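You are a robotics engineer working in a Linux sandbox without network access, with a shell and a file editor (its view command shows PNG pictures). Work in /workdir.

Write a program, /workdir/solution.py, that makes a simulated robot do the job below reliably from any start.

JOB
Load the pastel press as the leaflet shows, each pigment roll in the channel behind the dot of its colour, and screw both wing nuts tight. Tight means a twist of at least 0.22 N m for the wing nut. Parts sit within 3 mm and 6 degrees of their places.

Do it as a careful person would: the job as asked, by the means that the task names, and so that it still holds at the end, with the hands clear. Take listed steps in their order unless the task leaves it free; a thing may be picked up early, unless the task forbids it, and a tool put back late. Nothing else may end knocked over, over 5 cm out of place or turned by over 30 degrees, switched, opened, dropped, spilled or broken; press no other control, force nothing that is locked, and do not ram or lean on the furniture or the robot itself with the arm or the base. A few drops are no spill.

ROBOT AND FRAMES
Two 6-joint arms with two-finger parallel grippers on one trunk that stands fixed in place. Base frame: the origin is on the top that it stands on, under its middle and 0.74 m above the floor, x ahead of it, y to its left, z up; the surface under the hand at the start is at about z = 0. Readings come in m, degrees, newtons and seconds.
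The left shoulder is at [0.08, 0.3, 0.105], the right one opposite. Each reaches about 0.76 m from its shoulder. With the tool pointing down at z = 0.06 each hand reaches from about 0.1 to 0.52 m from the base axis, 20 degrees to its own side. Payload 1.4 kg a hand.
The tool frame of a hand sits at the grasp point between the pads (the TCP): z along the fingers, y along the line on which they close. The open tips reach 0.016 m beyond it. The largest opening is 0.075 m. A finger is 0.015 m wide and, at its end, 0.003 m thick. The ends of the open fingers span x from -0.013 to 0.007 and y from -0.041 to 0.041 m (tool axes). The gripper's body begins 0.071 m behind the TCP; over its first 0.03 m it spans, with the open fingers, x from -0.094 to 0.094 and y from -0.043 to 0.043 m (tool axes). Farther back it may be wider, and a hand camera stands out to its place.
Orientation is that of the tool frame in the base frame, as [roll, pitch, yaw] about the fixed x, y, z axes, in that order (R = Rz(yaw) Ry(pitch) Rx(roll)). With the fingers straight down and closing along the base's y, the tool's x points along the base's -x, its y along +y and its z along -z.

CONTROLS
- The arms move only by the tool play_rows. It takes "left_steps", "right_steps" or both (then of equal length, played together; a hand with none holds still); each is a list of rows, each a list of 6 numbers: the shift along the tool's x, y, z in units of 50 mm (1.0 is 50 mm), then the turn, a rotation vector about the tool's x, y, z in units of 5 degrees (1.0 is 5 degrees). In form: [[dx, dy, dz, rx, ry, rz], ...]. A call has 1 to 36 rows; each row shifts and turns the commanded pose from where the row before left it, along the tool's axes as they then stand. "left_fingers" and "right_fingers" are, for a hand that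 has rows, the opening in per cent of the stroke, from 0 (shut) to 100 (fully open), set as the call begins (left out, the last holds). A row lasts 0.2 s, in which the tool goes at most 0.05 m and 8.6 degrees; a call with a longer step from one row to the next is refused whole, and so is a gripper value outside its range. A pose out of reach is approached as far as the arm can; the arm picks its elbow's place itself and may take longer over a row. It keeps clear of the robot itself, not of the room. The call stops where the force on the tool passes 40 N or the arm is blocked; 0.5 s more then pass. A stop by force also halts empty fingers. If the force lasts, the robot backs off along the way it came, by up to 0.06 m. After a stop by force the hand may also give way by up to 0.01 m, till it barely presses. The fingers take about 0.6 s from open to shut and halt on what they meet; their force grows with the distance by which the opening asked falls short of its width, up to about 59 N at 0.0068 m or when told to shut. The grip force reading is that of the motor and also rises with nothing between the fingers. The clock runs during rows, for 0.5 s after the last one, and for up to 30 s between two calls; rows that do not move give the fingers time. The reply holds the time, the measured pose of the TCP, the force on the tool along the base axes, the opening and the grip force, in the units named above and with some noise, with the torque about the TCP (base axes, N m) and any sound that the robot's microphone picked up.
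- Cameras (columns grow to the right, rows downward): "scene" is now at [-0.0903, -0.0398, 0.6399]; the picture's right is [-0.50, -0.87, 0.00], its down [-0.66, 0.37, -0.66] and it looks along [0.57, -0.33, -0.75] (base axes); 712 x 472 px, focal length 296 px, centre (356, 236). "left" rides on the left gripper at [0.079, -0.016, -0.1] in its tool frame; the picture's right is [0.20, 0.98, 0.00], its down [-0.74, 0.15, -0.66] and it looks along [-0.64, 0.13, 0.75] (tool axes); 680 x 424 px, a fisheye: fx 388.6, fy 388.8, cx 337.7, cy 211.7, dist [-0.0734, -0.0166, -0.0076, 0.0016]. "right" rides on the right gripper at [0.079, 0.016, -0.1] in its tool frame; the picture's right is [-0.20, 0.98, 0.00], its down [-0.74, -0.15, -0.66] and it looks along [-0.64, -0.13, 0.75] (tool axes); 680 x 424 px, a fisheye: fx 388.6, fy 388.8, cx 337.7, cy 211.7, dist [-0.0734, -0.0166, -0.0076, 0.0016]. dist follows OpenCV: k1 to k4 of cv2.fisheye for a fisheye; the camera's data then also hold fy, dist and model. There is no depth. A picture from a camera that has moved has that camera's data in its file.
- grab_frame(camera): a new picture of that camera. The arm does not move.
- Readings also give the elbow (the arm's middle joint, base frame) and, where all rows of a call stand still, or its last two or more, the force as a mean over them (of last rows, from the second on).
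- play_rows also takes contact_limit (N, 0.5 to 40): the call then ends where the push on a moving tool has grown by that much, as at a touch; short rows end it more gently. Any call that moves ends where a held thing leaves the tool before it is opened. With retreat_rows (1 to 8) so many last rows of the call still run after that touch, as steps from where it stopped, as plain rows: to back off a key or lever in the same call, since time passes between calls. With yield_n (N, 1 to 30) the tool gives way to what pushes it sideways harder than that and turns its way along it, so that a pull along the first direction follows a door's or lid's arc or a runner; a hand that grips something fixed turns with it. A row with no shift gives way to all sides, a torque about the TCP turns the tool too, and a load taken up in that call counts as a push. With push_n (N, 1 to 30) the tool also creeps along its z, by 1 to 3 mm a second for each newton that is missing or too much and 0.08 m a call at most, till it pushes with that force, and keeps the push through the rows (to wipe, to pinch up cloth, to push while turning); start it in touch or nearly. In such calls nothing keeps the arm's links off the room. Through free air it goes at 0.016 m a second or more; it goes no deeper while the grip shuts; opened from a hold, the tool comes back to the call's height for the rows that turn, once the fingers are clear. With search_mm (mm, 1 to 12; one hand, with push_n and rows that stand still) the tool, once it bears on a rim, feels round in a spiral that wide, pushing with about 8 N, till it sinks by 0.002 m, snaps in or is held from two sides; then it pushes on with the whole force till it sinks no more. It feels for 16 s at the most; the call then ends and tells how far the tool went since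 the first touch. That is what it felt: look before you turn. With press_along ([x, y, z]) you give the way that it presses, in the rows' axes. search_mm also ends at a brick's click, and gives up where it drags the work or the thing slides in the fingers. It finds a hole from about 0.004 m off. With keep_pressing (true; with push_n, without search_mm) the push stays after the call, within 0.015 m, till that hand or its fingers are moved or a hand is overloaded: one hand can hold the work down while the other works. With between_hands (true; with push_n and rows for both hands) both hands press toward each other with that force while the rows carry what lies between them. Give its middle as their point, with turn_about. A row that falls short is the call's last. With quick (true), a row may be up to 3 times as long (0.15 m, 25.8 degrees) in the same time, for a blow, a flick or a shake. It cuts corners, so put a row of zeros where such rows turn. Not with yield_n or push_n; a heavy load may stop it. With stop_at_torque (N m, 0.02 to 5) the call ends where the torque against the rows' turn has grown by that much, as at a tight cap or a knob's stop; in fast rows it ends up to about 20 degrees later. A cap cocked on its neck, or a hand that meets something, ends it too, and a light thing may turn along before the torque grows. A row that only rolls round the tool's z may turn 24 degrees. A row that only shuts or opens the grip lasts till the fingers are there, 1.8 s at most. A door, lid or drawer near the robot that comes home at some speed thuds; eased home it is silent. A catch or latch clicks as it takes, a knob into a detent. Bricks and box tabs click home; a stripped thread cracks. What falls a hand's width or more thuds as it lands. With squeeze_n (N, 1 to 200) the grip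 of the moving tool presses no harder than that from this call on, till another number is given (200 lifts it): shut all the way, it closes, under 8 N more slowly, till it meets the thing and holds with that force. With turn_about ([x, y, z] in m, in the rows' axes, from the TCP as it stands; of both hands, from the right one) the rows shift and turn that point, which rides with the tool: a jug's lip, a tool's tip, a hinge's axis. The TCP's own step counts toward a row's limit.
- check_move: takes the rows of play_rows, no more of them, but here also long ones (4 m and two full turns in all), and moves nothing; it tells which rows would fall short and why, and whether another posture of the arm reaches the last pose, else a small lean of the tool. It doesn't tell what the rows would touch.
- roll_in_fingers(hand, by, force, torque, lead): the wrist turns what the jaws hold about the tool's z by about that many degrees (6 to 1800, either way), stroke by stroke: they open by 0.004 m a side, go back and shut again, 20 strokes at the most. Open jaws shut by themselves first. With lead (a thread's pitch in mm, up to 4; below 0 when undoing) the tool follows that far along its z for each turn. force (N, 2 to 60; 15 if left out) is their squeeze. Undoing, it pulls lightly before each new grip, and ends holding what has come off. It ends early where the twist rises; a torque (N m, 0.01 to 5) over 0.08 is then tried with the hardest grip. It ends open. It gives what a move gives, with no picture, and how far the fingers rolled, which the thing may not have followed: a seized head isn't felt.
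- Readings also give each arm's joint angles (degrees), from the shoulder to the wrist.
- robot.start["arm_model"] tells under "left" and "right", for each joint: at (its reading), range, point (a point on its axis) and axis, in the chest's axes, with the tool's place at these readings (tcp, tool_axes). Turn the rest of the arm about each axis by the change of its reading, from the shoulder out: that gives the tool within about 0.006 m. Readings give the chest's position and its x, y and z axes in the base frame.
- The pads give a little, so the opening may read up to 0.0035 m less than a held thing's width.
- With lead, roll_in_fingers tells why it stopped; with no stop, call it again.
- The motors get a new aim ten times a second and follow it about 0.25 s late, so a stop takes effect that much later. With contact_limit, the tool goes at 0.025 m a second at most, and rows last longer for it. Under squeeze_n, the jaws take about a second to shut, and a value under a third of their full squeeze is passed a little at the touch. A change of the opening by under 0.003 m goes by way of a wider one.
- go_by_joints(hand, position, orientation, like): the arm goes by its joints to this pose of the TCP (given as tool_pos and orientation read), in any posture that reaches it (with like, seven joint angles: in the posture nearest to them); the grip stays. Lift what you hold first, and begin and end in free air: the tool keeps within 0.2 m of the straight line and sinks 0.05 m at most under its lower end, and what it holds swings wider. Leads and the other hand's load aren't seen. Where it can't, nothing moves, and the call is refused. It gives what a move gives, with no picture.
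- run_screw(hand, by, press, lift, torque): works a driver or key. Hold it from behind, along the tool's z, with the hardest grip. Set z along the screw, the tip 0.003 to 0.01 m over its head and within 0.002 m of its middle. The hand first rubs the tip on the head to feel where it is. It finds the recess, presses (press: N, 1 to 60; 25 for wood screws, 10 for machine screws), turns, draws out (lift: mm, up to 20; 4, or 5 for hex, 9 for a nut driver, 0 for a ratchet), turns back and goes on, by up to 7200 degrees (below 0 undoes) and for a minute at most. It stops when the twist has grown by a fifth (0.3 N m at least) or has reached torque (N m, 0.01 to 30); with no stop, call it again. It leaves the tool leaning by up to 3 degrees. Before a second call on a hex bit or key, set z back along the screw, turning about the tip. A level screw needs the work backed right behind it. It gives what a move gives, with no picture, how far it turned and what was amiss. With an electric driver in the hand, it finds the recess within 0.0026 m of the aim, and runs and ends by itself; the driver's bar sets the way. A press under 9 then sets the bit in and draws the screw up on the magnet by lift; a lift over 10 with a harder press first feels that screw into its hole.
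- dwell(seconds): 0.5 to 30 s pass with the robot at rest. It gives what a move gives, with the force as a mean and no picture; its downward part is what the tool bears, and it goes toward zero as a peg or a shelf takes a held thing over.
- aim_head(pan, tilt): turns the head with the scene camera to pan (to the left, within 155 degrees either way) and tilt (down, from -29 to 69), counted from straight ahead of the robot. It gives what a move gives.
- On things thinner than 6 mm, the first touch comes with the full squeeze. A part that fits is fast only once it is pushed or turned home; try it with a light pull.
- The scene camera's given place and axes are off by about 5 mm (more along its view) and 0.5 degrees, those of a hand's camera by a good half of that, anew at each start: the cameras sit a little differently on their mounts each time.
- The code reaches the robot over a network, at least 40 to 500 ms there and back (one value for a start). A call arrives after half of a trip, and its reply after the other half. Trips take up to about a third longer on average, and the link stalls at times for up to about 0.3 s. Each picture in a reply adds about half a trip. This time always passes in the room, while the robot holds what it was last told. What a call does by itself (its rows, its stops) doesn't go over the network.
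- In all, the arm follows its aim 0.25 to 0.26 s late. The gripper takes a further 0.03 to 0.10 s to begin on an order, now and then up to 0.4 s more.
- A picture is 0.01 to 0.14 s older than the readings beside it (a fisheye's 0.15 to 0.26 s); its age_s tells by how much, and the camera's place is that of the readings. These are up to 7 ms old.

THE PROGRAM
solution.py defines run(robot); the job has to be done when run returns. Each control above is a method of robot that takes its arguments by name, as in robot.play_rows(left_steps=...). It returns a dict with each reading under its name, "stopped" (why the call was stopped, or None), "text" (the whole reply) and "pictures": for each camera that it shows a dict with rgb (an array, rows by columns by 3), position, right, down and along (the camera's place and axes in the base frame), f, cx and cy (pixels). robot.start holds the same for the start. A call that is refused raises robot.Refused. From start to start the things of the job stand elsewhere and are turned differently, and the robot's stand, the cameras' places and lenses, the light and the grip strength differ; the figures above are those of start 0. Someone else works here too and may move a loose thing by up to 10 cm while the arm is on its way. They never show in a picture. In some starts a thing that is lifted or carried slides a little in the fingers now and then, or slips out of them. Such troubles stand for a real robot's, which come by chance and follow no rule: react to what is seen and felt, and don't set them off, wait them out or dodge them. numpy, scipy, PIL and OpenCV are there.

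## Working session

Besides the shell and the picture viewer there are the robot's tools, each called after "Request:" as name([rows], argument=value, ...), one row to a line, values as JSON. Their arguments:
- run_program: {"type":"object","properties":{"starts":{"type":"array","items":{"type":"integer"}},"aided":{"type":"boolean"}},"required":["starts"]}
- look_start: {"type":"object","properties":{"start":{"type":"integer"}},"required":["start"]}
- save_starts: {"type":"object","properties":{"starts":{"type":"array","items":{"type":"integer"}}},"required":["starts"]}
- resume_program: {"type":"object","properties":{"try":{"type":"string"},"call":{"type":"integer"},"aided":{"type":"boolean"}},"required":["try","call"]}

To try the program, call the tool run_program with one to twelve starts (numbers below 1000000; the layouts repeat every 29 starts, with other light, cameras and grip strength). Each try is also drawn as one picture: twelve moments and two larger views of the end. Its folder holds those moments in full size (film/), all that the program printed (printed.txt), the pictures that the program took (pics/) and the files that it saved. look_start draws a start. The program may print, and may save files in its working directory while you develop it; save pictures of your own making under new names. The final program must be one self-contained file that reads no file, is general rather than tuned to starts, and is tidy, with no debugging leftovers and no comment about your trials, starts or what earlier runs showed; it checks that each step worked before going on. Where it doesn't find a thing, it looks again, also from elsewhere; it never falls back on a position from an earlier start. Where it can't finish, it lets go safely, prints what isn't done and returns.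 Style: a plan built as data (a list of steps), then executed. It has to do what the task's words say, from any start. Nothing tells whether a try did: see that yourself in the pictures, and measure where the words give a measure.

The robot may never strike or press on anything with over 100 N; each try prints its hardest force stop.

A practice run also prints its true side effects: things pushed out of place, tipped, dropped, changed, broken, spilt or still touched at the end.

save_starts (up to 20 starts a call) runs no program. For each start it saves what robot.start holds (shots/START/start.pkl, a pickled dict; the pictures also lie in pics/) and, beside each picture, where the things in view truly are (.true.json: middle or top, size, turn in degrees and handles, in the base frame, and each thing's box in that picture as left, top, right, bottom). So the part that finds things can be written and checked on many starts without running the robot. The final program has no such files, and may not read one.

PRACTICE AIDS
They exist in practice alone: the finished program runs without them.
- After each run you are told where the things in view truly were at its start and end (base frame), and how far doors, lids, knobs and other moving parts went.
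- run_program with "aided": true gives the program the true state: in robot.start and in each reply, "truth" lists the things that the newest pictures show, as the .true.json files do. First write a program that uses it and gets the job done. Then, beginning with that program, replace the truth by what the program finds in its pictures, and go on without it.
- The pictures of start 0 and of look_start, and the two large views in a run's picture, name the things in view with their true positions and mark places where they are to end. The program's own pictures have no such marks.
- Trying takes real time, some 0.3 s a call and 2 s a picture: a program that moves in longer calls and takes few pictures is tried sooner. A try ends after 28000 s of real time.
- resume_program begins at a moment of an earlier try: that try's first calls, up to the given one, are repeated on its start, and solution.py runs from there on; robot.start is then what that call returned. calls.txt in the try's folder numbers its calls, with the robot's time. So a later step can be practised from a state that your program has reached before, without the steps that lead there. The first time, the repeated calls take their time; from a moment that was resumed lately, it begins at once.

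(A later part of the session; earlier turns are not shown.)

```bash
cd /workdir; cat src/60_job.py src/65_parts.py
```

```text
# ----------------------------------------------------------------------------------- the bench

LEAFLET, STUDS = ("sheet", "stand"), (("stud", -1), ("stud", 1))
LEAFLET_PLAY = 30 * MM   # the leaflet is pushed no more once its middle has moved this far


def leaning(hand, point, heading, least=0, opening=OPEN, margin=12 * MM):
    """The most upright pose of the tool at a point that the arm can take, if there is any."""
    for lean in np.arange(least, 70, 3) * DEG:
        target = pose(pointing(heading, lean), point)
        if hand.gap(target, opening) > margin:
            return target


def beyond_board(point):
    """How far a point in the press's axes lies outside the board's edge; below zero inside it."""
    return float(np.max(np.abs(point[:2]) - BOARD_HALF))


class Job:
    """The robot, its working hand, and what is known of the things on the table."""

    def __init__(self, robot):
        self.robot, self.room, self.hand = robot, Room(), None
        self.board_seen = self.leaflet = self.first_leaflet = None
        self.holding = self.held = self.jaws = self.taken_at = None
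        self.lower = Mould("lower mould", lower_outline, "white", LOWER_HEIGHT, BED_TOP, 0.12, True)
        self.upper = Mould("upper mould", upper_outline, "steel", UPPER_HEIGHT, BED_TOP + LOWER_HEIGHT, 0.22, False)
        self.rolls = [Roll(colour) for colour in ("red", "yellow", "blue")]
        self.nuts = [Nut("first wing nut"), Nut("second wing nut")]
        self.parts = [self.lower, self.upper, *self.rolls, *self.nuts]
        self.channels = {}

    def press(self):
        return self.hand.calibration.press()

    def place(self, part):
        return self.hand.tool() @ self.held if part is self.holding else self.press() @ part.spot

    def note(self, part, place):
        part.spot = None if place is None else inverse(self.press()) @ place
        self.furnish()

    def hold(self, part, held):
        """Take note that the fingers hold a part, which has this pose in the tool's axes."""
        if part is not self.holding:
            self.hand.bear(-9.81 * part.mass * UP, apply(held, part.middle))
        self.holding, self.held, self.hand.held = part, held, moved_balls(held, part.balls())
        self.furnish()

    def still_holds(self):
        return self.holding is not None and abs(self.hand.opening() - self.jaws.width) < 3.5 * MM

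    def release(self):
        part, place = self.holding, self.holding and self.place(self.holding)
        self.holding, self.hand.held = None, np.zeros((0, 4))
        self.hand.bear(np.zeros(3))
        if part:
            self.note(part, place)

    def furnish(self):
        """Enter the board, the press, the tray, the leaflet and the parts in the room."""
        press = self.press()
        boxes = {"board": ((-380, -150, 0), (380, 150, 10)), "cleats": ((-111, -67.5, 0), (111, 55.5, 18)),
                 "bed": ((-95, -52, 0), (95, 40, BED_TOP / MM)), "tray": ((TRAY[0], TRAY[2], 0), (TRAY[1], TRAY[3], 18))}
        for name, corners in boxes.items():
            self.room.put(name, press, *corners)
        for end in (-1, 1):
            self.room.put(("stud", end), press @ shift(end * STUD_X), (-4, -4, 0), (4, 4, STUD_TOP / MM))
        if self.leaflet is not None:
            self.room.put("sheet", press @ self.leaflet @ pose(about_x(SHEET_SLANT)), (-210, 0, -6), (210, SHEET_HEIGHT, 0))
            self.room.put("stand", press @ self.leaflet, (-210, 0, 0), (210, 193, 4))
        for part in self.parts:
            self.room.remove(part.name)
            if part.spot is not None and part is not self.holding:
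                self.room.put(part.name, self.place(part), part.low, part.high)

    def head_view(self, pan, tilt):
        reply = self.robot.aim_head(pan=float(pan / DEG), tilt=float(tilt / DEG))
        view = View(self.robot.grab_frame(camera="scene")["pictures"]["scene"])
        for side in ("left", "right"):
            arm = Arm(self.robot.start, side)
            hide_balls(view, arm_balls(arm, arm.solve(read_tool(reply, side))[0], hand_balls(side, 75)))
        return view

    def screen(self, view, target=None):
        """Tell a view which parts may hide the target, which is a part or else the press."""
        targets = [target] if target else self.fitted_moulds()
        view.blocks = [(self.place(part), (part.low - 1.2) * MM, (part.high + 1.2) * MM)
                       for part in self.parts if part.spot is not None and part not in targets]

    def fitted_moulds(self):
        return [mould for mould in (self.lower, self.upper) if mould.fitted]

    def loaded_outline(self, eye):
        """The press with the moulds that are in it."""
        outline = press_outline(eye)
        for mould in self.fitted_moulds():
            seat = mould.seat * UP
            outline.behind(eye, mould.low + seat / MM - 1.2, mould.high + seat / MM + 1.2)
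            outline.parts.append(mould.shape(eye - seat / MM).rows() + np.pad(seat, (0, 6)))
        return outline

    def fix(self, view):
        """Improve the calibration with what the view shows of the press; tells whether it showed."""
        calibration = self.hand.calibration
        doubt = calibration.press_doubt()
        draws, tries = (9000, 8) if np.trace(doubt[:3, :3]) > (10 * MM) ** 2 else (300, 2)
        self.screen(view)
        fit = search_edges(view, self.loaded_outline, self.press(), 2 * doubt, draws, tries)
        DEV(self, None, "  fix", fit=fit, by=untwist(inverse(self.press()) @ fit.place))
        if fit.share < 0.55 or fit.count < 40:
            return False
        calibration.see_press(inverse(view.pose) @ fit.place, fit.noise())
        view.pose = calibration.camera()
        self.furnish()
        return True

    def look(self):
        view = self.hand.look()
        self.fix(view)
        return view

    def track(self, part, view, doubt, draws=600):
        """Find a part in a view near where it is expected; tells whether it showed."""
        self.screen(view, part)
        fit = search_edges(view, part.shape, self.place(part), doubt, draws, 3)
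        DEV(self, view, "track " + part.name, [(part.shape, fit.place)], fit=fit, by=untwist(inverse(self.place(part)) @ fit.place), part=part)
        shows = part.shows_in(fit)
        if shows:
            self.note(part, fit.place)
        return shows

    def discover(self, part, view, masks):
        """Search all of a view for a part, on the board or beside it."""
        self.screen(view, part)
        others = [self.place(other)[:3, 3] for other in self.parts if other.spot is not None and other is not part]
        fits = [fit for fit in part.search(view, masks, self.room)
                if beyond_board(apply(inverse(self.press()), fit.place[:3, 3])) < 0.12
                and all(np.linalg.norm(fit.place[:3, 3] - other) > 13 * MM for other in others)]
        if fits:
            fit = max(fits, key=lambda fit: (fit.share - 0.45) * np.sqrt(fit.count))
            DEV(self, view, "found " + part.name, [(part.shape, fit.place)], fit=fit, part=part)
            self.note(part, fit.place)


def find_press(job):
    for pan in (-15, 10, -45, 40):
        fit = find_board(job.head_view(pan * DEG, 50 * DEG))
        if fit.share > 0.55 and fit.count > 120:
            job.board_seen = fit.place
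            side = "left" if fit.place[1, 3] > 0 else "right"
            job.hand = Hand(job.robot, side, job.room, flat_pose(*fit.place[:2, 3], yaw_of(fit.place)))
            return job.furnish()
    raise Trouble("the work board does not show")


def perch(job, swing):
    """Draw the hand in, lift it above everything and swing the arm towards the robot's middle."""
    hand, options = job.hand, []
    start, goal = hand.joints(), np.array([-swing if hand.side == "left" else swing, -28, 80, 80, 90, 0]) * DEG
    postures = [np.array([-26, 95, 80, 90, 0]) * DEG, goal[1:]] if hand.tool()[2, 3] < 0.25 else [goal[1:]]
    for dodge in np.arange(-15, 16, 5) * DEG:
        corners = [start, *(np.append(start[0] + dodge, posture) for posture in postures), goal]
        path = [start] + [q for a, b in zip(corners, corners[1:]) for q in hand.joint_line(a, b)]
        options.append((min(hand.spare(path, 20 * MM), 0) - abs(dodge) / (5 * DEG) * MM, dodge, path))
    DEV(job, None, "perch", options=[o[0] / MM for o in options])
    hand.run(max(options)[2])


def see_leaflet(job, pan):
    """Search the head camera's picture for the leaflet; tells whether it showed beyond doubt."""
    view = job.head_view(pan, 52 * DEG)
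    fit = find_leaflet(view)
    DEV(job, view, "leaflet", [(leaflet_outline, fit.place)], fit=fit)
    if fit.share < 0.85 or fit.count < 55:
        return False
    job.leaflet = job.first_leaflet = inverse(job.board_seen) @ fit.place
    job.furnish()
    return True


def locate_leaflet(job):
    see_leaflet(job, -35 * DEG)
    for swing, pan in ((35, -35), (0, -15), (35, -60), (0, 30)):
        perch(job, swing)
        if see_leaflet(job, pan * DEG):
            return
    if job.leaflet is None:
        raise Trouble("the leaflet does not show")


def make_way(job, targets):
    """Where the arm would brush the leaflet at these poses, slide the leaflet's near end back a little."""
    hand, middle = job.hand, np.array([0, 0.0965, 0])
    links = np.vstack([hand.body(hand.arm.solve(target)[0]) for target in targets])

    def clear():
        return job.room.gap_to(LEAFLET, links) > 10 * MM

    def moved():
        return np.linalg.norm(apply(job.leaflet, middle) - apply(job.first_leaflet, middle))
    if clear() or moved() > LEAFLET_PLAY:
        return False
    sheet = job.press() @ job.leaflet
    back, near = yaw_of(sheet) + np.pi / 2, np.sign(apply(inverse(sheet), (*hand.arm.foot, 0))[0])
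    options = []
    for x, lean, roll in grid((190, 170, 140, 110), (15, 30), (-90, 90)):
        R = pointing(back, lean * DEG, roll * DEG)
        touch = pose(R, apply(sheet, on_leaflet(near * x, 65)[0] * MM) - R @ (0, 0, 0.016))
        line = [shift(*about_z(back) @ (depth * MM, 0, 0)) @ touch for depth in (-35, 15, 25, 35, 45, 55, 65, 75)]
        room = min(hand.gap(line[0], 0), *(hand.gap(target, 0, LEAFLET) for target in line[:5]))
        options.append((min(room, 15 * MM) + x * 1e-5, len(options), line))
    room, _, line = max(options)
    DEV(job, None, "push", options=[round(o[0] / MM) for o in options])
    if room < 5 * MM:
        return False
    hand.go(line[0], 0, 25 * MM)
    for target in line[1:]:
        if clear() or moved() > LEAFLET_PLAY or hand.gap(target, 0, LEAFLET) < 3 * MM:
            break
        hand.move(target, 5 * MM, free=False)
        view = job.head_view(np.arctan2(sheet[1, 3], sheet[0, 3]), 52 * DEG)
        fit = search_edges(view, leaflet_outline, job.board_seen @ job.leaflet, spread([6, 9, 1], [0.3, 0.3, 2]))
        job.leaflet = inverse(job.board_seen) @ fit.place
        job.furnish()
        DEV(job, view, "pushed", [(leaflet_outline, fit.place)], fit=fit, gap=job.room.gap_to(LEAFLET, links), moved=moved())
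    hand.move(line[0], free=False)
    return True


def calibrate(job):
    """Look at the press from several sides, and at the hand's own fingers."""
    hand, views, fixed = job.hand, [], 0
    calibration = hand.calibration
    stations = [(0, 5, 0.05, 0.14), (-45, 15, 0.04, 0.13), (40, 15, 0.04, 0.13), (-20, 30, 0.02, 0.125), (0, 0, 0.09, 0.12),
                (20, 25, 0.05, 0.15), (-30, 5, 0.07, 0.13), (0, 20, 0.07, 0.16), (15, 5, 0.07, 0.13)]
    for turn, lean, back, height in stations:
        centre = job.press()[:3, 3]
        heading = hand.bearing(centre) + turn * DEG
        target = leaning(hand, centre + about_z(heading) @ (-back, 0, height), heading, lean)
        if target is None or fixed >= 5:
            continue
        hand.go(target, OPEN, 25 * MM if fixed else 45 * MM)
        views.append(hand.look())
        fixed += job.fix(views[-1])
        DEV(job, views[-1], "cal", [(press_outline, job.press())], fixed=fixed)
        if len(views) == 3:
            blend = View(job.robot.start["pictures"][hand.side])
            blend.channels, blend.pose = np.mean([view.channels for view in views], 0), calibration.mount
            fit = search_edges(blend, fingers_outline(OPEN), np.eye(4), spread([3] * 3, [0.25] * 3))
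            if fit.share > 0.5:
                calibration.see_fingers(inverse(calibration.mount) @ fit.place, fit.noise())
    if fixed < 4:
        raise Trouble("the hand's camera does not make out the press")




# ------------------------------------------------------------------- finding and picking parts

def look_at(job, point, distance, turn=0.0):
    """Bring the hand's camera to see a point just clear of the fingertips, from as near as it can."""
    hand, seat = job.hand, job.hand.calibration.seat()
    ray = about_y(10 * DEG) @ unit(-seat[:3, 3])
    for further, swing, lean in sorted(grid(np.arange(12) * 0.03, (0, -20, 20, -40, 40), (10, 0, 20, 30, 40)),
                                       key=lambda row: row[0] * 400 + abs(row[1]) + abs(row[2] - 10) / 2):
        R = pointing(hand.bearing(point) + turn + swing * DEG, lean * DEG)
        target = pose(R, point - R @ (seat[:3, 3] + (distance + further) * ray))
        if hand.gap(target, OPEN) > 18 * MM:
            hand.go(target, OPEN)
            return job.look()


def survey(job, turn=0.0):
    """Look over the bench, stretch by stretch, till no part is missing."""
    stretches = [(-230, -20), (260, -15), (-130, -130), (-280, 70), (-330, -100), (120, 20), (290, -70), (-60, 100),
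                 (100, -140), (350, 70), (-400, 0), (-200, -190), (0, 0), (400, -80), (230, 140)]
    for x, y in stretches:
        missing = [part for part in job.parts if part.spot is None]
        if not missing:
            return
        view = look_at(job, apply(job.press(), (x * MM, y * MM, 0.02)), 0.27, turn)
        if view is not None:
            masks = colour_masks(view, job.press())
            DEV(job, view, "survey")
            for part in missing:
                job.discover(part, view, masks)


def locate(job, part):
    """Look for a part from close by where it was last seen; if it is not there, look everywhere."""
    for turn in np.array([0, 25, -25, 12]) * DEG:
        if part.spot is None:
            survey(job, turn)
        if part.spot is None:
            continue
        view = look_at(job, apply(job.place(part), part.middle), 0.21, turn)
        if view is not None and job.track(part, view, part.doubt(job.place(part))):
            return
        job.note(part, None)
        part.upset = True
        if view is not None:
            job.discover(part, view, colour_masks(view, job.press()))
    raise Trouble(f"the {part.name} does not show")


def close_in(job, part, target, heights, opening):
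    """Come down over a part by stages, measuring it anew at each; `target` gives the pose for its place."""
    hand, doubt = job.hand, part.doubt(job.place(part))
    for stage, height in enumerate(heights):
        hand.go(hand.above(target(job.place(part)), height), opening, 15 * MM)
        before, view = job.place(part), job.look()
        if not job.track(part, view, doubt / (1 + 5 * stage)) or np.linalg.norm((job.place(part) - before)[:3, 3]) > 20 * MM:
            raise Trouble(f"the {part.name} is not where it was seen")
        job.note(part, part.settled(job.place(part), view.pose[:3, 3], job.room))


def clearest_grasp(job, part, grasps, ignore=()):
    """Of some tool poses in a part's axes, taken from either side, the one with most room: (merit, pose)."""
    hand, options, ignore = job.hand, [], (part.name, *ignore)
    for rank, grasp in enumerate(grasps):
        for turned in (grasp, flat_pose(0, 0, np.pi) @ grasp):
            target = job.place(part) @ turned
            room = min(hand.grasp_gap(stage, part.JAWS.opening, ignore) for stage in (raised(target, 2 * MM), hand.above(target, 40 * MM)))
            q = hand.arm.solve(target)[0]
            strain = abs(q[5]) + np.clip(5 - hand.arm.room(q) / DEG, 0, 5) / 2
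            options.append((min(room, 12 * MM) - (0.3 * rank + strain) * MM, len(options), turned))
    return max(options)[::2]


def pick(job, part, target, heights, jaws):
    """Grip a part at the pose that `target` gives for its place, and lift it."""
    hand = job.hand
    close_in(job, part, target, heights, jaws.opening)
    grasp = target(job.place(part))
    hand.move(raised(grasp, 3 * MM), 5 * MM)
    hand.arrive(grasp, 0.8 * MM)
    DEV(job, None, "at " + part.name, miss=hand.miss(grasp))
    hand.grip(0, 6, jaws.squeeze)
    if abs(hand.opening() - jaws.width) > 3.5 * MM:
        raise Trouble(f"the fingers did not close on the {part.name}")
    held, job.taken_at, job.jaws = inverse(hand.tool()) @ job.place(part), inverse(job.press()) @ hand.tool(), jaws
    job.hold(part, shift(y=-apply(held, part.middle)[1]) @ held)
    on_studs = job.room.gap_to(STUDS, moved_balls(hand.tool(), hand.held)) < 0
    hand.move(hand.above(hand.tool(), 65 * MM if on_studs else 30 * MM), 8 * MM)


def check_hold(job, view):
    """Measure how the held part sits in the fingers."""
    part = job.holding
    if not job.still_holds():
        raise Trouble(f"the {part.name} has left the fingers")
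    job.screen(view, part)
    fit = search_edges(view, part.shape, job.place(part), part.HELD / 10, 60, 3)
    for widen in (8, 2):
        slid = search_edges(view, part.shape, fit.place, part.HELD * widen, 900, 4)
        if slid.support() < 1.05 * fit.support() + 3:
            break
        fit = slid
    DEV(job, view, "held " + part.name, [(part.shape, fit.place)], fit=fit, by=untwist(inverse(job.place(part)) @ fit.place), part=part)
    if not part.shows_in(fit, True):
        raise Trouble(f"the {part.name} does not sit in the fingers as it should")
    job.hold(part, inverse(job.hand.tool()) @ fit.place)


def let_go(job, opening, lift=35 * MM):
    """Take the load off the arm, open the fingers and rise."""
    hand = job.hand
    job.release()
    rise = hand.straight(hand.tool(), hand.above(hand.tool(), lift), 8 * MM)
    hand.run([hand.joints()] * 4 + rise, opening=opening, squeeze_n=200)
```

```bash
cd /workdir; cat src/70_moulds.py src/90_plan.py
```

```text
# -------------------------------------------------------------------------------------- moulds

SHUT_TIP = np.vstack([FINGER, FINGER * (1, -1, 1)])[[0, 2, 3, 5, 6, 8, 9, 11]] * MM
MOULD_RIM = np.pad(np.vstack([grid(np.linspace(-83, 83, 12), (-29, 29), 4), grid((-83, 83), (-10, 10), 4)]) * MM, ((0, 0), (0, 1)))
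PULL_STEP = 10 * MM
PECKS = np.array([(0, 0), (0, 0), (1.4, 0), (-1.4, 0), (0, 1.4), (0, -1.4), (2.6, 0), (-2.6, 0)]) * MM   # where a stud is felt for


def facing_out(hand, place):
    """A part's place, turned end for end if that makes its x axis point away from the arm's foot."""
    return place @ flat_pose(0, 0, np.pi * (np.cos(yaw_of(place) - hand.bearing(place[:3, 3])) < 0))


def mould_grasps(job, mould):
    """The tool poses, in the mould's axes, with which the arm can set it on the studs; the best first."""
    hand, grasps = job.hand, []
    seat = facing_out(hand, raised(job.press(), mould.seat))
    for along, lean in grid((-30, -15, 0), np.arange(5, 50, 5), 0)[:, :2]:
        grasp = shift(along * MM) @ tips_down(lean * DEG, 3.5 * MM)
        if all(hand.gap(raised(seat, rise) @ grasp, OPEN, LEAFLET + (mould.name,)) > 0
               for rise in (0, STUD_TOP + 18 * MM - mould.seat)):
            grasps.append((abs(lean - 27) + abs(along + 15) / 3, len(grasps), grasp))
    return [grasp for _, _, grasp in sorted(grasps)]


def grasp_for(job, mould, place, grasps, ignore=LEAFLET):
    """The first of the grasps that the arm can take, and lift from, with the mould at that place."""
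    hand, place = job.hand, facing_out(job.hand, place)
    for grasp in grasps:
        further = shift(*about_z(hand.bearing(place[:3, 3])) @ (6 * MM, 0, 45 * MM))
        if hand.reach(further @ place @ grasp) is not None and hand.gap(place @ grasp, OPEN, ignore + (mould.name,)) > 0:
            return grasp


def end_pinch(job, mould, place, least_gap, give_way):
    """The firmest grip on the near end of a mould at that place, if the leaflet may have to give way that far."""
    hand, place = job.hand, facing_out(job.hand, place)
    further = shift(*about_z(hand.bearing(place[:3, 3])) @ (3 * MM, 0, 15 * MM))
    for inward, depth in ((25, 13), (12, 10), (7, 7)):
        for askew in np.array([0, -11, 11, -22, 22]) * DEG:
            astride = flat_pose((inward - 83 + 29 * abs(np.tan(askew))) * MM, 0, askew, mould.height - depth * MM)
            grasps = [astride @ tips_down(lean, 0) for lean in np.arange(30, 58, 2.5) * DEG]
            if hand.reach(further @ place @ grasps[-1]) is not None:
                grasp = next(grasp for grasp in grasps if hand.reach(further @ place @ grasp) is not None)
                if (hand.grasp_gap(place @ grasp, OPEN, LEAFLET + (mould.name,)) > least_gap
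                        and hand.gap(place @ grasp, OPEN, (mould.name,)) > -give_way):
                    return grasp


def handy_place(job, mould, pinch, grasps):
    """A free place on the board where a pinched mould can be set down and then grasped properly."""
    hand, options = job.hand, []
    for point in apply(job.press(), grid(np.arange(-340, 341, 20), np.arange(-120, 121, 20), BOARD_TOP / MM) * MM):
        out = np.linalg.norm(point[:2] - hand.arm.foot)
        for turn in np.arange(-45, 46, 15) * DEG if 0.4 < out < 0.66 else ():
            place = flat_pose(*point[:2], hand.bearing(point) + turn, BOARD_TOP)
            room = job.room.gap(moved_balls(place, MOULD_RIM), ("table", "board", mould.name))
            way = np.linalg.norm(point - job.place(mould)[:3, 3])
            if room > 10 * MM:
                options.append((min(room, 25 * MM) - 0.05 * way - 0.01 * abs(turn) - 0.2 * max(0, out - 0.58), len(options), place))
    for ignore in ((), LEAFLET):
        for _, _, place in sorted(options, reverse=True):
            if (hand.gap(raised(place, 2 * MM) @ pinch, OPEN, ignore + (mould.name,)) > 0
                    and surely(hand, place, lambda near: grasp_for(job, mould, near, grasps[::2], ignore))):
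                return place
    raise Trouble(f"there is no room for the {mould.name}")


def surely(hand, place, grip_at):
    """Whether there is a grip also if the mould comes to lie a little farther out and turned."""
    out = shift(*about_z(hand.bearing(place[:3, 3])) @ (10 * MM, 0, 0))
    near_by = [out @ place @ flat_pose(0, 0, turn) for turn in (-7 * DEG, 7 * DEG)]
    return all(grip_at(near) is not None for near in (*near_by, place))


def carry_closer(job, mould, pinch, grasps):
    """Take a mould by its near end, where the fingers turn it square, and set it down within easy reach."""
    square = pose(about_z(-wrap(yaw_of(pinch), np.pi)) @ pinch[:3, :3], pinch[:3, 3] * (1, 0, 1))
    hand, place = job.hand, handy_place(job, mould, square, grasps)
    make_way(job, [job.place(mould) @ pinch, place @ square])
    DEV(job, None, "carry plan", lean=180 - tilt_of(pinch) / DEG, at=pinch[:3, 3] / MM, askew=wrap(yaw_of(pinch), np.pi) / DEG, to=place[:2, 3])
    pick(job, mould, lambda lying: lying @ pinch, (40 * MM, 20 * MM), mould.JAWS)
    job.hold(mould, inverse(square))
    hand.go(raised(place @ square, 35 * MM), margin=25 * MM)
    DEV(job, hand.look(), "carried", [(mould.shape, job.place(mould))])
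    hand.move(raised(place @ square, -2 * MM), 4 * MM, free=False)
    let_go(job, OPEN)
    job.note(mould, place)


@cache
def hook_point(lean, roll):
    """The point in the tool's axes that is in the middle of a hole's mouth when a corner of the shut fingers is in it."""
    R = pointing(0, lean, roll)
    corners = SHUT_TIP @ R.T
    heights = corners[:, 2] - corners[:, 2].min() - 2.5 * MM
    low, high = np.nonzero((heights[:, None] < 0) & (heights > 0))
    section = corners[low] + (corners[high] - corners[low]) * (heights[low] / (heights[low] - heights[high]))[:, None]
    middle, _ = cv2.minEnclosingCircle((section[:, :2] / MM).astype(np.float32))
    return R.T @ (*np.multiply(middle, MM), section[0, 2])


def hook_pose(hand, point, axes):
    """The tool with its hook at a point; `axes` are its turn from the bearing, its lean and its roll."""
    R = pointing(hand.bearing(point) + axes[0], *axes[1:])
    return pose(R, point - R @ hook_point(*axes[1:].round(3)))


def hook_axes(job, point, options):
    """Of some ways of holding the tool with its hook at a point, the best for being plain and having room."""
    strains, best = np.abs(options - (0, 35 * DEG, 0)) @ (0.3, 2, 0.4) / DEG, (-np.inf, None)
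    for strain, axes in zip(np.sort(strains), options[np.argsort(strains)]):
        if 28 - strain < best[0]:
            break
        room = job.hand.grasp_gap(hook_pose(job.hand, point + 7 * MM * UP, axes), 0, LEAFLET) / MM
        if room > 8 and 2 * min(room, 14) - strain > best[0]:
            best = (2 * min(room, 14) - strain, axes)
    return best[1]


def dragged(place, hook, direction):
    """Where a mould gets to as the point `hook` of it is drawn one step that way."""
    lever, step = place[:3, :3] @ (*hook[:2], 0), about_z(direction) @ (PULL_STEP, 0, 0)
    turn = cross(lever, step)[2] / (lever @ lever + (51 * MM) ** 2)
    return flat_pose(*(place[:3, 3] + lever + step)[:2], yaw_of(place) + turn, place[2, 3]) @ shift(-hook[0], -hook[1])


def awkwardness(hand, place):
    """How far out a mould lies, with what its lying crosswise costs in reach."""
    crosswise = abs(np.sin(yaw_of(place) - hand.bearing(place[:3, 3])))
    return np.linalg.norm(place[:2, 3] - hand.arm.foot) + 0.12 * crosswise ** 2


def plan_pull(job, mould, give_way):
    """Search for a way of drawing a mould to where it can be grasped, or at least nearer.

    Gives the point to hook, in the mould's axes, and each step's place of the mould and axes of the tool.
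    """
    hand, to_press, lying = job.hand, inverse(job.press()), job.place(mould)
    on_table = lying[2, 3] < 3 * MM and tilt_of(lying) < 3 * DEG
    start = flat_pose(*lying[:2, 3], yaw_of(lying), 0 if on_table else BOARD_TOP)
    floor = ("table", mould.name) + (() if on_table else ("board",))
    least_gap = min(10 * MM, job.room.gap(moved_balls(start, MOULD_RIM), floor) - MM)

    def overhang(place, hook):
        return 0 if on_table else max(-15 * MM, *(beyond_board(apply(to_press @ place, point)) for point in (hook, 0 * hook)))

    def slides(place, hook):
        return job.room.gap(moved_balls(place, MOULD_RIM), floor) > least_gap and overhang(place, hook) <= overhang(start, hook) + MM

    def grip_at(place):
        return end_pinch(job, mould, place, 5 * MM, give_way)
    ways = grid(np.arange(-30, 31, 15), np.arange(30, 76, 5), (0, -20, 20, -35, 35, -50, 50, -65, 65, -80, 80)) * DEG
    changes, order = grid((0, -5, 5), (0, -2.5, 2.5), (0, -8, 8)) * DEG, count()
    queue = [(0, next(order), 0, hook, None, start, ways[side * ways[:, 2] >= 0], ())
             for hook in mould.hooks for side in (-1, 1)]
    best, seen = (awkwardness(hand, start) - 15 * MM, None, None), set()
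    while queue and len(seen) < 4000:
        _, _, cost, hook, direction, place, options, steps = heappop(queue)
        cell = (*hook, *np.rint(place[:2, 3] / (8 * MM)), round(yaw_of(place) / (8 * DEG)), options[:, 2].mean() > 0)
        if steps and cell in seen:
            continue
        seen.add(cell)
        job.room.put(mould.name, place, mould.low, mould.high)
        axes = hook_axes(job, apply(place, hook), options) if slides(place, hook) else None
        if axes is None:
            continue
        steps = (*steps, (place, axes))
        if len(steps) > 2 and surely(hand, place, grip_at):
            best = (0, hook, steps)
            break
        best = min(best, (awkwardness(hand, place) + cost / 10, hook, steps), key=lambda option: option[0])
        for way in np.arange(0, 360, 22.5) * DEG if direction is None else direction + np.array([0, -22.5, 22.5]) * DEG:
            after = dragged(place, hook, way)
            spent = cost + PULL_STEP * (0.3 + 0.1 * (way != direction) + max(0, axes[1] / DEG - 50) / 25)
            heappush(queue, (spent + awkwardness(hand, after), next(order), spent, hook, way, after, axes + changes, steps))
    job.furnish()
    if best[1] is None:
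        raise Trouble(f"the {mould.name} is out of the arm's reach")
    DEV(job, None, "pull plan", seen=len(seen), solved=best[0] == 0, hook=best[1] / MM, axes=best[2][0][1] / DEG, steps=len(best[2]))
    return best[1:]


def pull_closer(job, mould, give_way):
    """Hook a fingertip into the mould and draw it a little way; a longer pull would work the tip out of a hole."""
    hand = job.hand

    def target(place):
        return hook_pose(hand, apply(place, hook), steps[0][1])
    for heights in ((45 * MM,), (30 * MM, 16 * MM)):
        hook, steps = plan_pull(job, mould, give_way)
        in_hole = hook[1] == 0
        steps = steps[:5 if in_hole else 9]
        points = np.array([apply(place, hook) for place, _ in steps])
        make_way(job, [hook_pose(hand, point, axes) for point, (_, axes) in zip(points, steps)][::2])
        close_in(job, mould, target, heights, 0)
    points += apply(job.place(mould), hook) - points[0]
    poses = [hook_pose(hand, point, axes) for point, (_, axes) in zip(points, steps)]
    tip, ahead = apply(inverse(poses[0]), points[0]), unit(poses[0][:3, 2] * (1, 1, 0))
    hand.arrive(raised(poses[0], 8 * MM), 0.8 * MM, tip)
    DEV(job, None, "over hole", miss=hand.miss(raised(poses[0], 8 * MM), tip))
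    hand.move(poses[0], 2 * MM, free=False)
    press = 4.5 if in_hole else 3.0
    hand.bear(press * UP, tip)
    hand.run([hand.arm.solve(shift(*depth * MM * ahead) @ poses[0])[0] for depth in (1, 2, 3, 4)], free=False)
    DEV(job, hand.look(), "hooked", [(mould.shape, job.place(mould))], miss=hand.miss(poses[0], tip), F=hand.force())
    path = []
    for before, after, way in zip(poses, poses[1:], unit(np.diff(points, axis=0) * (1, 1, 0))):
        for part in (0.25, 0.5, 0.75, 1):
            q = hand.arm.solve(between(before, after, part))[0]
            drag = 0.6 * (press + 5 * mould.mass) * min(1, (len(path) + 1) / 6)
            path.append(q + hand.give(q, drag * way, tip))
    job.note(mould, steps[-1][0])
    hand.run(path, free=False)
    DEV(job, hand.look(), "pulled", [(mould.shape, job.place(mould))], way=(points[-1] - points[0]) / MM, miss=hand.miss(poses[-1], tip), F=hand.force())
    let_go(job, 0)


def holes_off(job, mould, height):
    """How far each of a mould's holes is from its stud's axis at that height."""
    holes = grid((-STUD_X, STUD_X), 0, 0)
    return apply(inverse(facing_out(job.hand, job.press())) @ facing_out(job.hand, job.place(mould)), holes) - holes - height * UP


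def is_seated(job, mould):
    return np.abs(holes_off(job, mould, mould.seat)).max() < 4 * MM


def within_grasp(job, mould):
    """Pull and carry a mould till it can be grasped as the press needs; gives that grasp."""
    grasps = mould_grasps(job, mould)
    for give_way in (25 + 6 * np.arange(12)) * MM:
        job.note(mould, facing_out(job.hand, job.place(mould)))
        for ignore in ((), LEAFLET):
            grasp = grasp_for(job, mould, job.place(mould), grasps, ignore)
            if grasp is not None:
                return grasp
        pinch = end_pinch(job, mould, job.place(mould), 2 * MM, give_way)
        if pinch is None:
            pull_closer(job, mould, give_way)
        else:
            carry_closer(job, mould, pinch, grasps)
        locate(job, mould)
    raise Trouble(f"the {mould.name} cannot be brought within grasp")


def fit_mould(job, mould):
    """Pick up a mould and lower it over the studs."""
    locate(job, mould)
    if not is_seated(job, mould):
        grasp = within_grasp(job, mould)
        make_way(job, [job.place(mould) @ grasp])
        pick(job, mould, lambda place: place @ grasp, (45 * MM, 22 * MM), mould.JAWS)
        set_on_studs(job, mould)
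    job.note(mould, raised(job.press(), mould.seat))
    mould.fitted = True


def set_on_studs(job, mould):
    hand, as_picked = job.hand, job.held

    def at(height, aside=(0, 0)):
        return facing_out(hand, job.press()) @ shift(*aside, height) @ inverse(job.held)

    def measure(view):
        check_hold(job, view)
        if tilt_of(inverse(as_picked) @ job.held) > 5.5 * DEG:
            raise Trouble(f"the {mould.name} has turned in the fingers")
    measure(hand.look())
    beside = max((at(STUD_TOP + 18 * MM, (0, y)) for y in (-55 * MM, 55 * MM)), key=hand.gap)
    if hand.gap(beside) > 8 * MM:
        hand.go(beside, margin=15 * MM)
        measure(job.look())
    hand.go(at(STUD_TOP + 12 * MM), margin=15 * MM)
    measure(job.look())
    for aside in PECKS:
        for _ in range(3):
            hand.arrive(at(STUD_TOP + 3.5 * MM, aside), 0.6 * MM, job.held[:3, 3])
            measure(job.look())
            DEV(job, None, "over studs", off=holes_off(job, mould, STUD_TOP) / MM)
            if np.abs(holes_off(job, mould, STUD_TOP)[:, :2] - aside).max() < 0.9 * MM:
                break
        hand.move(at(STUD_TOP - 14 * MM, aside), 2 * MM, free=False)
        DEV(job, None, "threading", off=holes_off(job, mould, STUD_TOP) / MM, F=hand.force())
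        if holes_off(job, mould, STUD_TOP)[:, 2].max() < -6 * MM:
            break
        hand.move(at(STUD_TOP + 8 * MM), 3 * MM, free=False)
    else:
        raise Trouble(f"the {mould.name} does not go onto the studs")
    hand.move(at(mould.seat - 4 * MM), 3 * MM, free=False)
    DEV(job, None, "down", off=holes_off(job, mould, mould.seat) / MM, F=hand.force())
    let_go(job, OPEN, 45 * MM)
    job.note(mould, raised(job.press(), mould.seat))
    if not job.track(mould, job.look(), spread([2, 2, 4], [2, 2, 2])):
        raise Trouble(f"the {mould.name} does not show in the press")
    DEV(job, None, "seated", off=holes_off(job, mould, mould.seat) / MM)
    if not is_seated(job, mould):
        raise Trouble(f"the {mould.name} has not gone all the way down")


# ---------------------------------------------------------------------------------------- plan

ATTEMPTS = 5


def recover(job):
    """After a step has failed: put back what is still in the fingers, and draw the hand clear."""
    hand, part = job.hand, job.holding
    if hand is None:
        return
    if job.still_holds():
        back = job.press() @ job.taken_at
        hand.move(hand.above(hand.tool(), 60 * MM), 6 * MM, free=False)
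        hand.go(hand.above(back, 30 * MM), margin=15 * MM)
        hand.move(back, 4 * MM, free=False)
    elif part is not None:
        fallen = levelled(job.place(part))
        job.release()
        job.note(part, raised(fallen, BOARD_TOP - part.low[2] * MM - fallen[2, 3]))
    let_go(job, min(OPEN, max(hand.opening() + 15 * MM, ROUND_WINGS)), 45 * MM)


def park(job):
    job.hand.grip(OPEN)
    job.hand.run(job.hand.route(job.hand.lifted(job.hand.joints(), 0.22), 15 * MM))


def plan(job):
    first, second = job.nuts
    return [
        ("find the press", find_press),
        ("find the leaflet", locate_leaflet),
        ("calibrate the hand", calibrate),
        ("read the dots", read_dots),
        ("look over the parts", survey),
        ("set the lower mould on the studs", fit_mould, job.lower),
        ("lay the first roll", lay_roll),
        ("lay the second roll", lay_roll),
        ("lay the third roll", lay_roll),
        ("check the rolls", check_rolls),
        ("set the upper mould on the studs", fit_mould, job.upper),
        ("screw the far wing nut tight", fit_nut, first, True),
        ("screw the near wing nut tight", fit_nut, second, False),
        ("try the far wing nut again", fit_nut, first, True),
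        ("try the near wing nut again", fit_nut, second, False),
        ("take the hand away", park),
    ]


def carry_out(job, name, step, *arguments):
    """Do one step, trying again after a failure; tells whether it worked."""
    for _ in range(ATTEMPTS):
        try:
            step(job, *arguments)
            return True
        except (Trouble, job.robot.Refused) as trouble:
            print(f"{name}: {trouble}")
            DEV(job, None, "TROUBLE", why=f"{name}: {trouble}")
        for _ in range(2):
            try:
                recover(job)
                break
            except (Trouble, job.robot.Refused) as trouble:
                print(f"while drawing back: {trouble}")
                DEV(job, None, "TROUBLE", why=f"recover: {trouble}")
    return False


def run(robot):
    job = Job(robot)
    steps = plan(job)
    for index, step in enumerate(steps):
        if not carry_out(job, *step):
            print("Not done: " + "; ".join(name for name, *_ in steps[index:]))
            return
    print("The press is loaded and both wing nuts are tight.")
```

```bash
cd /workdir; cat src/40_calibration.py src/45_room.py; cat dev/pulls.py
```

```text
# --------------------------------------------------------------------------------- calibration

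class Calibration:
    """What lies between an arm's readings and the truth: a Kalman filter fed by views of the press.

    Each joint has an offset, a slope, a flex under weight, some play and a part that wanders as the
    arm moves. The camera's seat on the hand and the place of the press are estimated with them.
    """

    OFFSET, SLOPE, FLEX, PLAY, WANDER, SEAT = (slice(i, i + 6) for i in range(0, 36, 6))
    PRESS = slice(36, 39)
    WANDERING = np.array([0.07, 0.12, 0.12, 0.15, 0.12, 0.12]) * DEG

    def __init__(self, arm, mount, press, q):
        self.arm, self.mount, self.first_press = arm, mount, press
        self.q, self.way = q, np.zeros(6)
        self.home, self.home_torques = q, arm.weight_torques(q)
        self.state = np.zeros(39)
        self.state[self.PLAY] = -np.array([0.17, 0.05, 0.05, 0.05, 0.05, 0.05]) * DEG
        self.doubt = np.diag(np.concatenate([
            np.array([1.0, 2, 2, 2.5, 2.5, 2.5]) * DEG, np.full(6, 0.3 * DEG), np.full(6, 0.4 * DEG),
            np.full(6, 0.06 * DEG), self.WANDERING, np.full(3, 3 * MM), np.full(3, 0.25 * DEG),
            [10 * MM, 10 * MM, 1.5 * DEG]]) ** 2)

    def follow(self, q):
        """Take note of a new reading of the joints."""
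        moved = q - self.q
        kept = np.exp(-(np.linalg.norm(moved) + 0.2 * DEG) / (40 * DEG))
        self.state[self.WANDER] *= kept
        self.doubt[self.WANDER] *= kept
        self.doubt[:, self.WANDER] *= kept
        self.shake(np.sqrt(1 - kept ** 2))
        self.q, self.way = q, np.clip(self.way + moved / (0.15 * DEG), -1, 1)

    def shake(self, amount):
        self.doubt[self.WANDER, self.WANDER] += np.diag((amount * self.WANDERING) ** 2)

    def _terms(self, q, way):
        return np.stack([np.ones(6), q - self.home, self.arm.weight_torques(q) - self.home_torques, way, np.ones(6)])

    def error(self, q, way):
        """True joint angles minus read ones."""
        return (self._terms(q, way) * self.state[:30].reshape(5, 6)).sum(0)

    def tool(self):
        return self.arm.tool(self.q + self.error(self.q, self.way))

    def seat(self):
        return twist(self.state[self.SEAT]) @ self.mount

    def camera(self):
        return self.tool() @ self.seat()

    def press(self):
        return self.first_press @ flat_pose(*self.state[self.PRESS])

    def _slopes(self, place):
        """How a thing at `place` seems to move, in its own axes, with each part of the state."""
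        tool, points, axes = self.arm.chain(self.q + self.error(self.q, self.way))
        R, p = place[:3, :3], place[:3, 3]

        def turns(about, at):
            return np.vstack([R.T @ np.cross(about, p - at).T, R.T @ about.T])
        joints = turns(axes, points)
        shifts = np.vstack([R.T @ tool[:3, :3], np.zeros((3, 3))])
        return np.hstack([-joints * term for term in self._terms(self.q, self.way)]
                         + [-shifts, -turns(tool[:3, :3].T, tool[:3, 3]), np.eye(6)[:, [0, 1, 5]]])

    def press_doubt(self):
        slopes = self._slopes(self.press())
        return slopes @ self.doubt @ slopes.T

    def _update(self, slopes, miss, noise, before):
        gain = self.doubt @ slopes.T @ np.linalg.inv(slopes @ self.doubt @ slopes.T + noise)
        self.state = before + gain @ (miss + slopes @ (self.state - before))
        return gain

    def see_press(self, in_camera, noise):
        before = self.state.copy()
        for _ in range(3):
            slopes = self._slopes(self.press())
            gain = self._update(slopes, untwist(inverse(self.press()) @ self.camera() @ in_camera), noise, before)
        self.doubt = self.doubt - gain @ slopes @ self.doubt
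        self.doubt = (self.doubt + self.doubt.T) / 2

    def see_fingers(self, in_camera, noise):
        slopes = -np.eye(39)[self.SEAT]
        gain = self._update(slopes, untwist(self.seat() @ in_camera), noise, self.state.copy())
        self.doubt = self.doubt - gain @ slopes @ self.doubt


# ---------------------------------------------------------------------------------- clearances

def balls(a, b, radius):
    """A row of overlapping balls from one point to another: x, y, z and radius of each."""
    count = 2 + int(np.linalg.norm(np.subtract(b, a)) / (1.5 * radius))
    return np.column_stack([np.linspace(a, b, count), np.full(count, radius)])


def moved_balls(T, spheres):
    return np.column_stack([apply(T, spheres[:, :3]), spheres[:, 3]])


@cache
def hand_balls(side, opening_mm):
    """The gripper and its camera as balls in the tool's axes."""
    camera = (86, 17 if side == "right" else -17, -108)
    parts = [balls((-15, 0, -125), camera, 8), [(*camera, 17)], balls((-44, 0, -105), (-44, 0, -175), 32)]
    parts += [balls((-8, y, -76), (-82, y, -76), 15) for y in (-29, 0, 29)]
    for z, back, radius in ((13.5, -6.5, 2), (9, -11, 2.2), (3, -16, 2.6), (-4, -22, 3), (-12, -30, 4),
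                            (-22, -38, 6), (-33, -52, 8), (-45, -80, 11), (-58, -100, 13)):
        for y in (opening_mm / 2 + radius, -opening_mm / 2 - radius):
            parts.append(balls((6.4 - radius, y, z), (back + radius, y, z), radius))
    return np.vstack(parts) * MM


def arm_balls(arm, q, in_hand):
    """The links of an arm as balls, with those given in the tool's axes."""
    tool, p, axes = arm.chain(q)
    knuckle = p[2] + 0.06 * unit(cross(p[3] - p[2], axes[2])) + 0.015 * unit(p[3] - p[2])
    links = [(p[1], p[2], 0.042, 7), (p[2], knuckle, 0.056, 2), (knuckle, p[3], 0.04, 6), (p[3], p[4], 0.044, 3)]
    rows = [np.column_stack([a + np.arange(n)[:, None] / (n - 1) * (b - a), np.full(n, r)]) for a, b, r, n in links]
    return np.vstack(rows + [moved_balls(tool, in_hand)])


class Room:
    """What stands on the table, as boxes."""

    def __init__(self):
        self.boxes = {}
        self.put("table", np.eye(4), (-2000, -2000, -1000), (2000, 2000, 0))

    def put(self, name, place, low, high):
        """Enter a box by two corners, in mm and in the axes of `place`."""
        self.boxes[name] = (inverse(place @ shift(*np.add(low, high) * MM / 2))[:3], np.subtract(high, low) * MM / 2)

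    def remove(self, name):
        self.boxes.pop(name, None)

    def gaps(self, spheres, ignore=()):
        """How far each of the balls is from the nearest box."""
        frames, halves = (np.array(x) for x in zip(*(box for name, box in self.boxes.items() if name not in ignore)))
        beyond = np.abs(frames[..., :3] @ spheres[:, :3].T + frames[..., 3:]) - halves[..., None]
        distances = np.sqrt((np.maximum(beyond, 0) ** 2).sum(1)) + np.minimum(beyond.max(1), 0)
        return distances.min(0) - spheres[:, 3]

    def gap(self, spheres, ignore=()):
        return float(self.gaps(spheres, ignore).min())

    def gap_to(self, names, spheres):
        return self.gap(spheres, [name for name in self.boxes if name not in names])


from lab import *
def mock(s):
    st=start_of(s); T=truth_of(s); b=[t for t in T if t['name']=='press work board']
    b=b[0] if b else dict(centre=[.45,-.257,.011],yaw=135)
    class R: start=st; n=0; truth={}
    job=Job(R); press=flat_pose(*b['centre'][:2],b['yaw']*DEG); job.hand=Hand(R,'left' if press[1,3]>0 else 'right',job.room,press)
    k=0
    for t in T:
        P=flat_pose(*t['centre'][:2],t['yaw']*DEG,t['centre'][2])
        if t['name']=='leaflet': job.leaflet=job.first_leaflet=inverse(press)@flat_pose(*t['centre'][:2],t['yaw']*DEG)@shift(0,-.0965)
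        for p in job.parts:
            if NAMES[p.name]==t['name'] and p.spot is None: p.spot=inverse(press)@P@shift(*-p.middle); break
    job.furnish(); return job
if __name__=='__main__':
  dv.DEV=lambda *a,**k:None
  ims=[]
  for s in eval(sys.argv[1]):
    job=mock(s); hand=job.hand; foot=hand.arm.foot; im=np.full((310,310,3),255,np.uint8); k=500; c=apply(job.press(),(-.11,0,0))
    def px(p): return (int(155-(p[1]-c[1])*k),int(155-(p[0]-c[0])*k))
    def box(P,a,b,col,w=1): cv2.polylines(im,[np.array([px(p) for p in apply(P,[(-a,-b,0),(a,-b,0),(a,b,0),(-a,b,0)])])],True,col,w,cv2.LINE_AA)
    for r in (.5,.6,.7): cv2.circle(im,px(foot),int(r*k),(200,200,200),1)
    box(job.press(),.38,.15,(0,0,0)); box(job.press()@shift(0,-.006),.111,.061,(0,0,0)); line=f'{s:2d}'
    NL=lambda:[x for x in job.room.boxes if x not in LEAFLET]
    for m,col in ((job.lower,(0,160,0)),(job.upper,(160,0,160))):
        t0=time.time(); G=mould_grasps(job,m); box(job.place(m),.083,.029,col,2); line+=f' | {m.name[:1].upper()}:'
        for n in range(9):
            job.note(m,facing_out(hand,job.place(m))); g=grasp_for(job,m,job.place(m),G)
            if g is not None: line+=f" grasp"; break
            try:
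                gw=(25+6*n)*MM; p=end_pinch(job,m,job.place(m),.002,gw)
                if p is not None:
                    line+=f" pinch L{180-tilt_of(p)/DEG:.0f} sh{hand.gap(job.place(m)@p,OPEN,NL())/MM:.0f}"; place=handy_place(job,m,p,G); job.note(m,place); box(place,.083,.029,(0,140,255)); continue
                hook,st=plan_pull(job,m,gw); N=len(st)-1; st=st[:5 if hook[1]==0 else 9]; axes=st[0][1]; place=st[-1][0]; poses=[hook_pose(hand,apply(p,hook),a) for p,a in st]
            except Trouble as e: line+=' '+str(e); break
            line+=f" {'H' if hook[1]==0 else 'C'}{N}({','.join(str(round(x)) for x in axes/DEG)})"; job.note(m,place); box(place,.083,.029,col); cv2.polylines(im,[np.array([px(apply(p,hook)) for p,_ in st])],False,(0,0,255),1,cv2.LINE_AA)
        line+=f' [{time.time()-t0:.0f}s]'; job.note(m,raised(job.press(),m.seat))
        for r,x in zip(job.rolls,(-1,0,1)): job.note(r,job.press()@shift(x*CHANNEL_PITCH,0,.042))
    print(line,flush=True); cv2.putText(im,str(s),(5,20),0,.7,(0,0,0),2); ims.append(im)
  cv2.imwrite(sys.argv[2],tile(ims,1900))
```

```bash
cd /workdir; awk '/STEP 10/{f=1} f' runs/035_start222/log.txt | grep -v "  fix" | cut -c1-230 | head -90
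```

```text
STEP 10 set the upper mould on the studs cpu 27
136 track upper mould share 0.69 n 201 by=[-0.1  2.8  7.6 -0.5  0.9 -1.1] true=[-7.9  4.3  1.8]
136 carry plan lean=52.5 at=[-67.375   3.269  24.513] askew=-22. to=[0.632 0.206]
138 track upper mould share 0.72 n 211 by=[-4.8  5.2  4.9  3.  -0.8  1.6] true=[-2.2  0.4 -2.9]
140 track upper mould share 0.72 n 182 by=[-0.1 -0.2  0.5  0.1  0.  -0.3] true=[-2.2  0.7 -3.4]
145 at upper mould miss=[-0.8  0.6 -3.3 -0.5 -0.  -0.2]
146 TROUBLE why=set the upper mould on the studs: the fingers did not close on the upper mould @ fit_mould>within_grasp>carry_closer>pick
149 track upper mould share 0.63 n 170 by=[  7.5  -9.9  -1.   -1.4  -0.6 -15.8] true=[-2.7  0.4 -2.5]
149 push options=[17. 17. 17. 17. 16. 16. 16. 16. 17. 17. 17. 17. 16. 16. 16. 16.]
154 pushed share 0.96 n 148 gap=0.006 moved=0.004
157 pushed share 0.97 n 147 gap=0.006 moved=0.004
160 pushed share 0.97 n 147 gap=0.006 moved=0.004
163 pushed share 0.97 n 147 gap=0.006 moved=0.004
166 pushed share 0.97 n 147 gap=0.006 moved=0.004
169 pushed share 0.97 n 147 gap=0.006 moved=0.004
172 pushed share 0.97 n 147 gap=0.006 moved=0.004
173 carry plan lean=52.5 at=[-79.727   0.     24.513] askew=0. to=[0.632 0.206]
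176 track upper mould share 0.00 n 0 by=[0. 0. 0. 0. 0. 0.] true=[-2.7  0.4 -2.5]
176 TROUBLE why=set the upper mould on the studs: the upper mould is not where it was seen @ fit_mould>within_grasp>carry_closer>pick>close_in
   STOP 179 stopped in row 4 (left hand): the force on the tool passed its limit at 40 N (the readings are from after the stop); the commanded pose is now the measured one
179 TROUBLE why=set the upper mould on the studs: stopped in row 4 (left hand): the force on the tool passed its limit at 40 N (the readings are f @ fit_mould>locate>look_at>go>run>_play>_take
183 track upper mould share 0.78 n 181 by=[-0.1  1.5 -0.2  0.8  0.9 -0.7] true=[-2.9 -1.  -2.2]
183 push options=[17. 17. 17. 17. 16. 16. 16. 16. 17. 17. 17. 17. 16. 16. 16. 16.]
188 pushed share 0.97 n 146 gap=0.005 moved=0.003
191 pushed share 0.97 n 147 gap=0.005 moved=0.003
194 pushed share 0.97 n 147 gap=0.005 moved=0.003
197 pushed share 0.97 n 147 gap=0.005 moved=0.003
200 pushed share 0.97 n 147 gap=0.005 moved=0.003
203 pushed share 0.97 n 147 gap=0.005 moved=0.003
206 pushed share 0.97 n 148 gap=0.005 moved=0.003
207 carry plan lean=52.5 at=[-79.727   0.     24.513] askew=0. to=[0.632 0.206]
   STOP 209 stopped in row 10 (left hand): the force on the tool passed its limit at 40 N (the readings are from after the stop); the commanded pose is now the measured one
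209 TROUBLE why=set the upper mould on the studs: stopped in row 10 (left hand): the force on the tool passed its limit at 40 N (the readings are  @ fit_mould>within_grasp>carry_closer>pick>close_in>go>run>_play>_take
213 track upper mould share 0.76 n 175 by=[ 0.7 -0.6 -0.3 -0.1 -0.2  0.2] true=[-3.5 -0.4 -1.9]
213 push options=[17. 17. 17. 17. 16. 16. 16. 16. 17. 17. 17. 17. 16. 16. 16. 16.]
218 pushed share 0.97 n 147 gap=0.006 moved=0.003
221 pushed share 0.97 n 147 gap=0.006 moved=0.003
224 pushed share 0.97 n 147 gap=0.006 moved=0.003
227 pushed share 0.97 n 147 gap=0.006 moved=0.003
230 pushed share 0.97 n 147 gap=0.006 moved=0.003
233 pushed share 0.97 n 147 gap=0.006 moved=0.003
236 pushed share 0.97 n 148 gap=0.006 moved=0.003
237 carry plan lean=52.5 at=[-79.727   0.     24.513] askew=0. to=[0.632 0.206]
   STOP 239 stopped in row 10 (left hand): the force on the tool passed its limit at 40 N (the readings are from after the stop); the commanded pose is now the measured one
239 TROUBLE why=set the upper mould on the studs: stopped in row 10 (left hand): the force on the tool passed its limit at 40 N (the readings are  @ fit_mould>within_grasp>carry_closer>pick>close_in>go>run>_play>_take
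```

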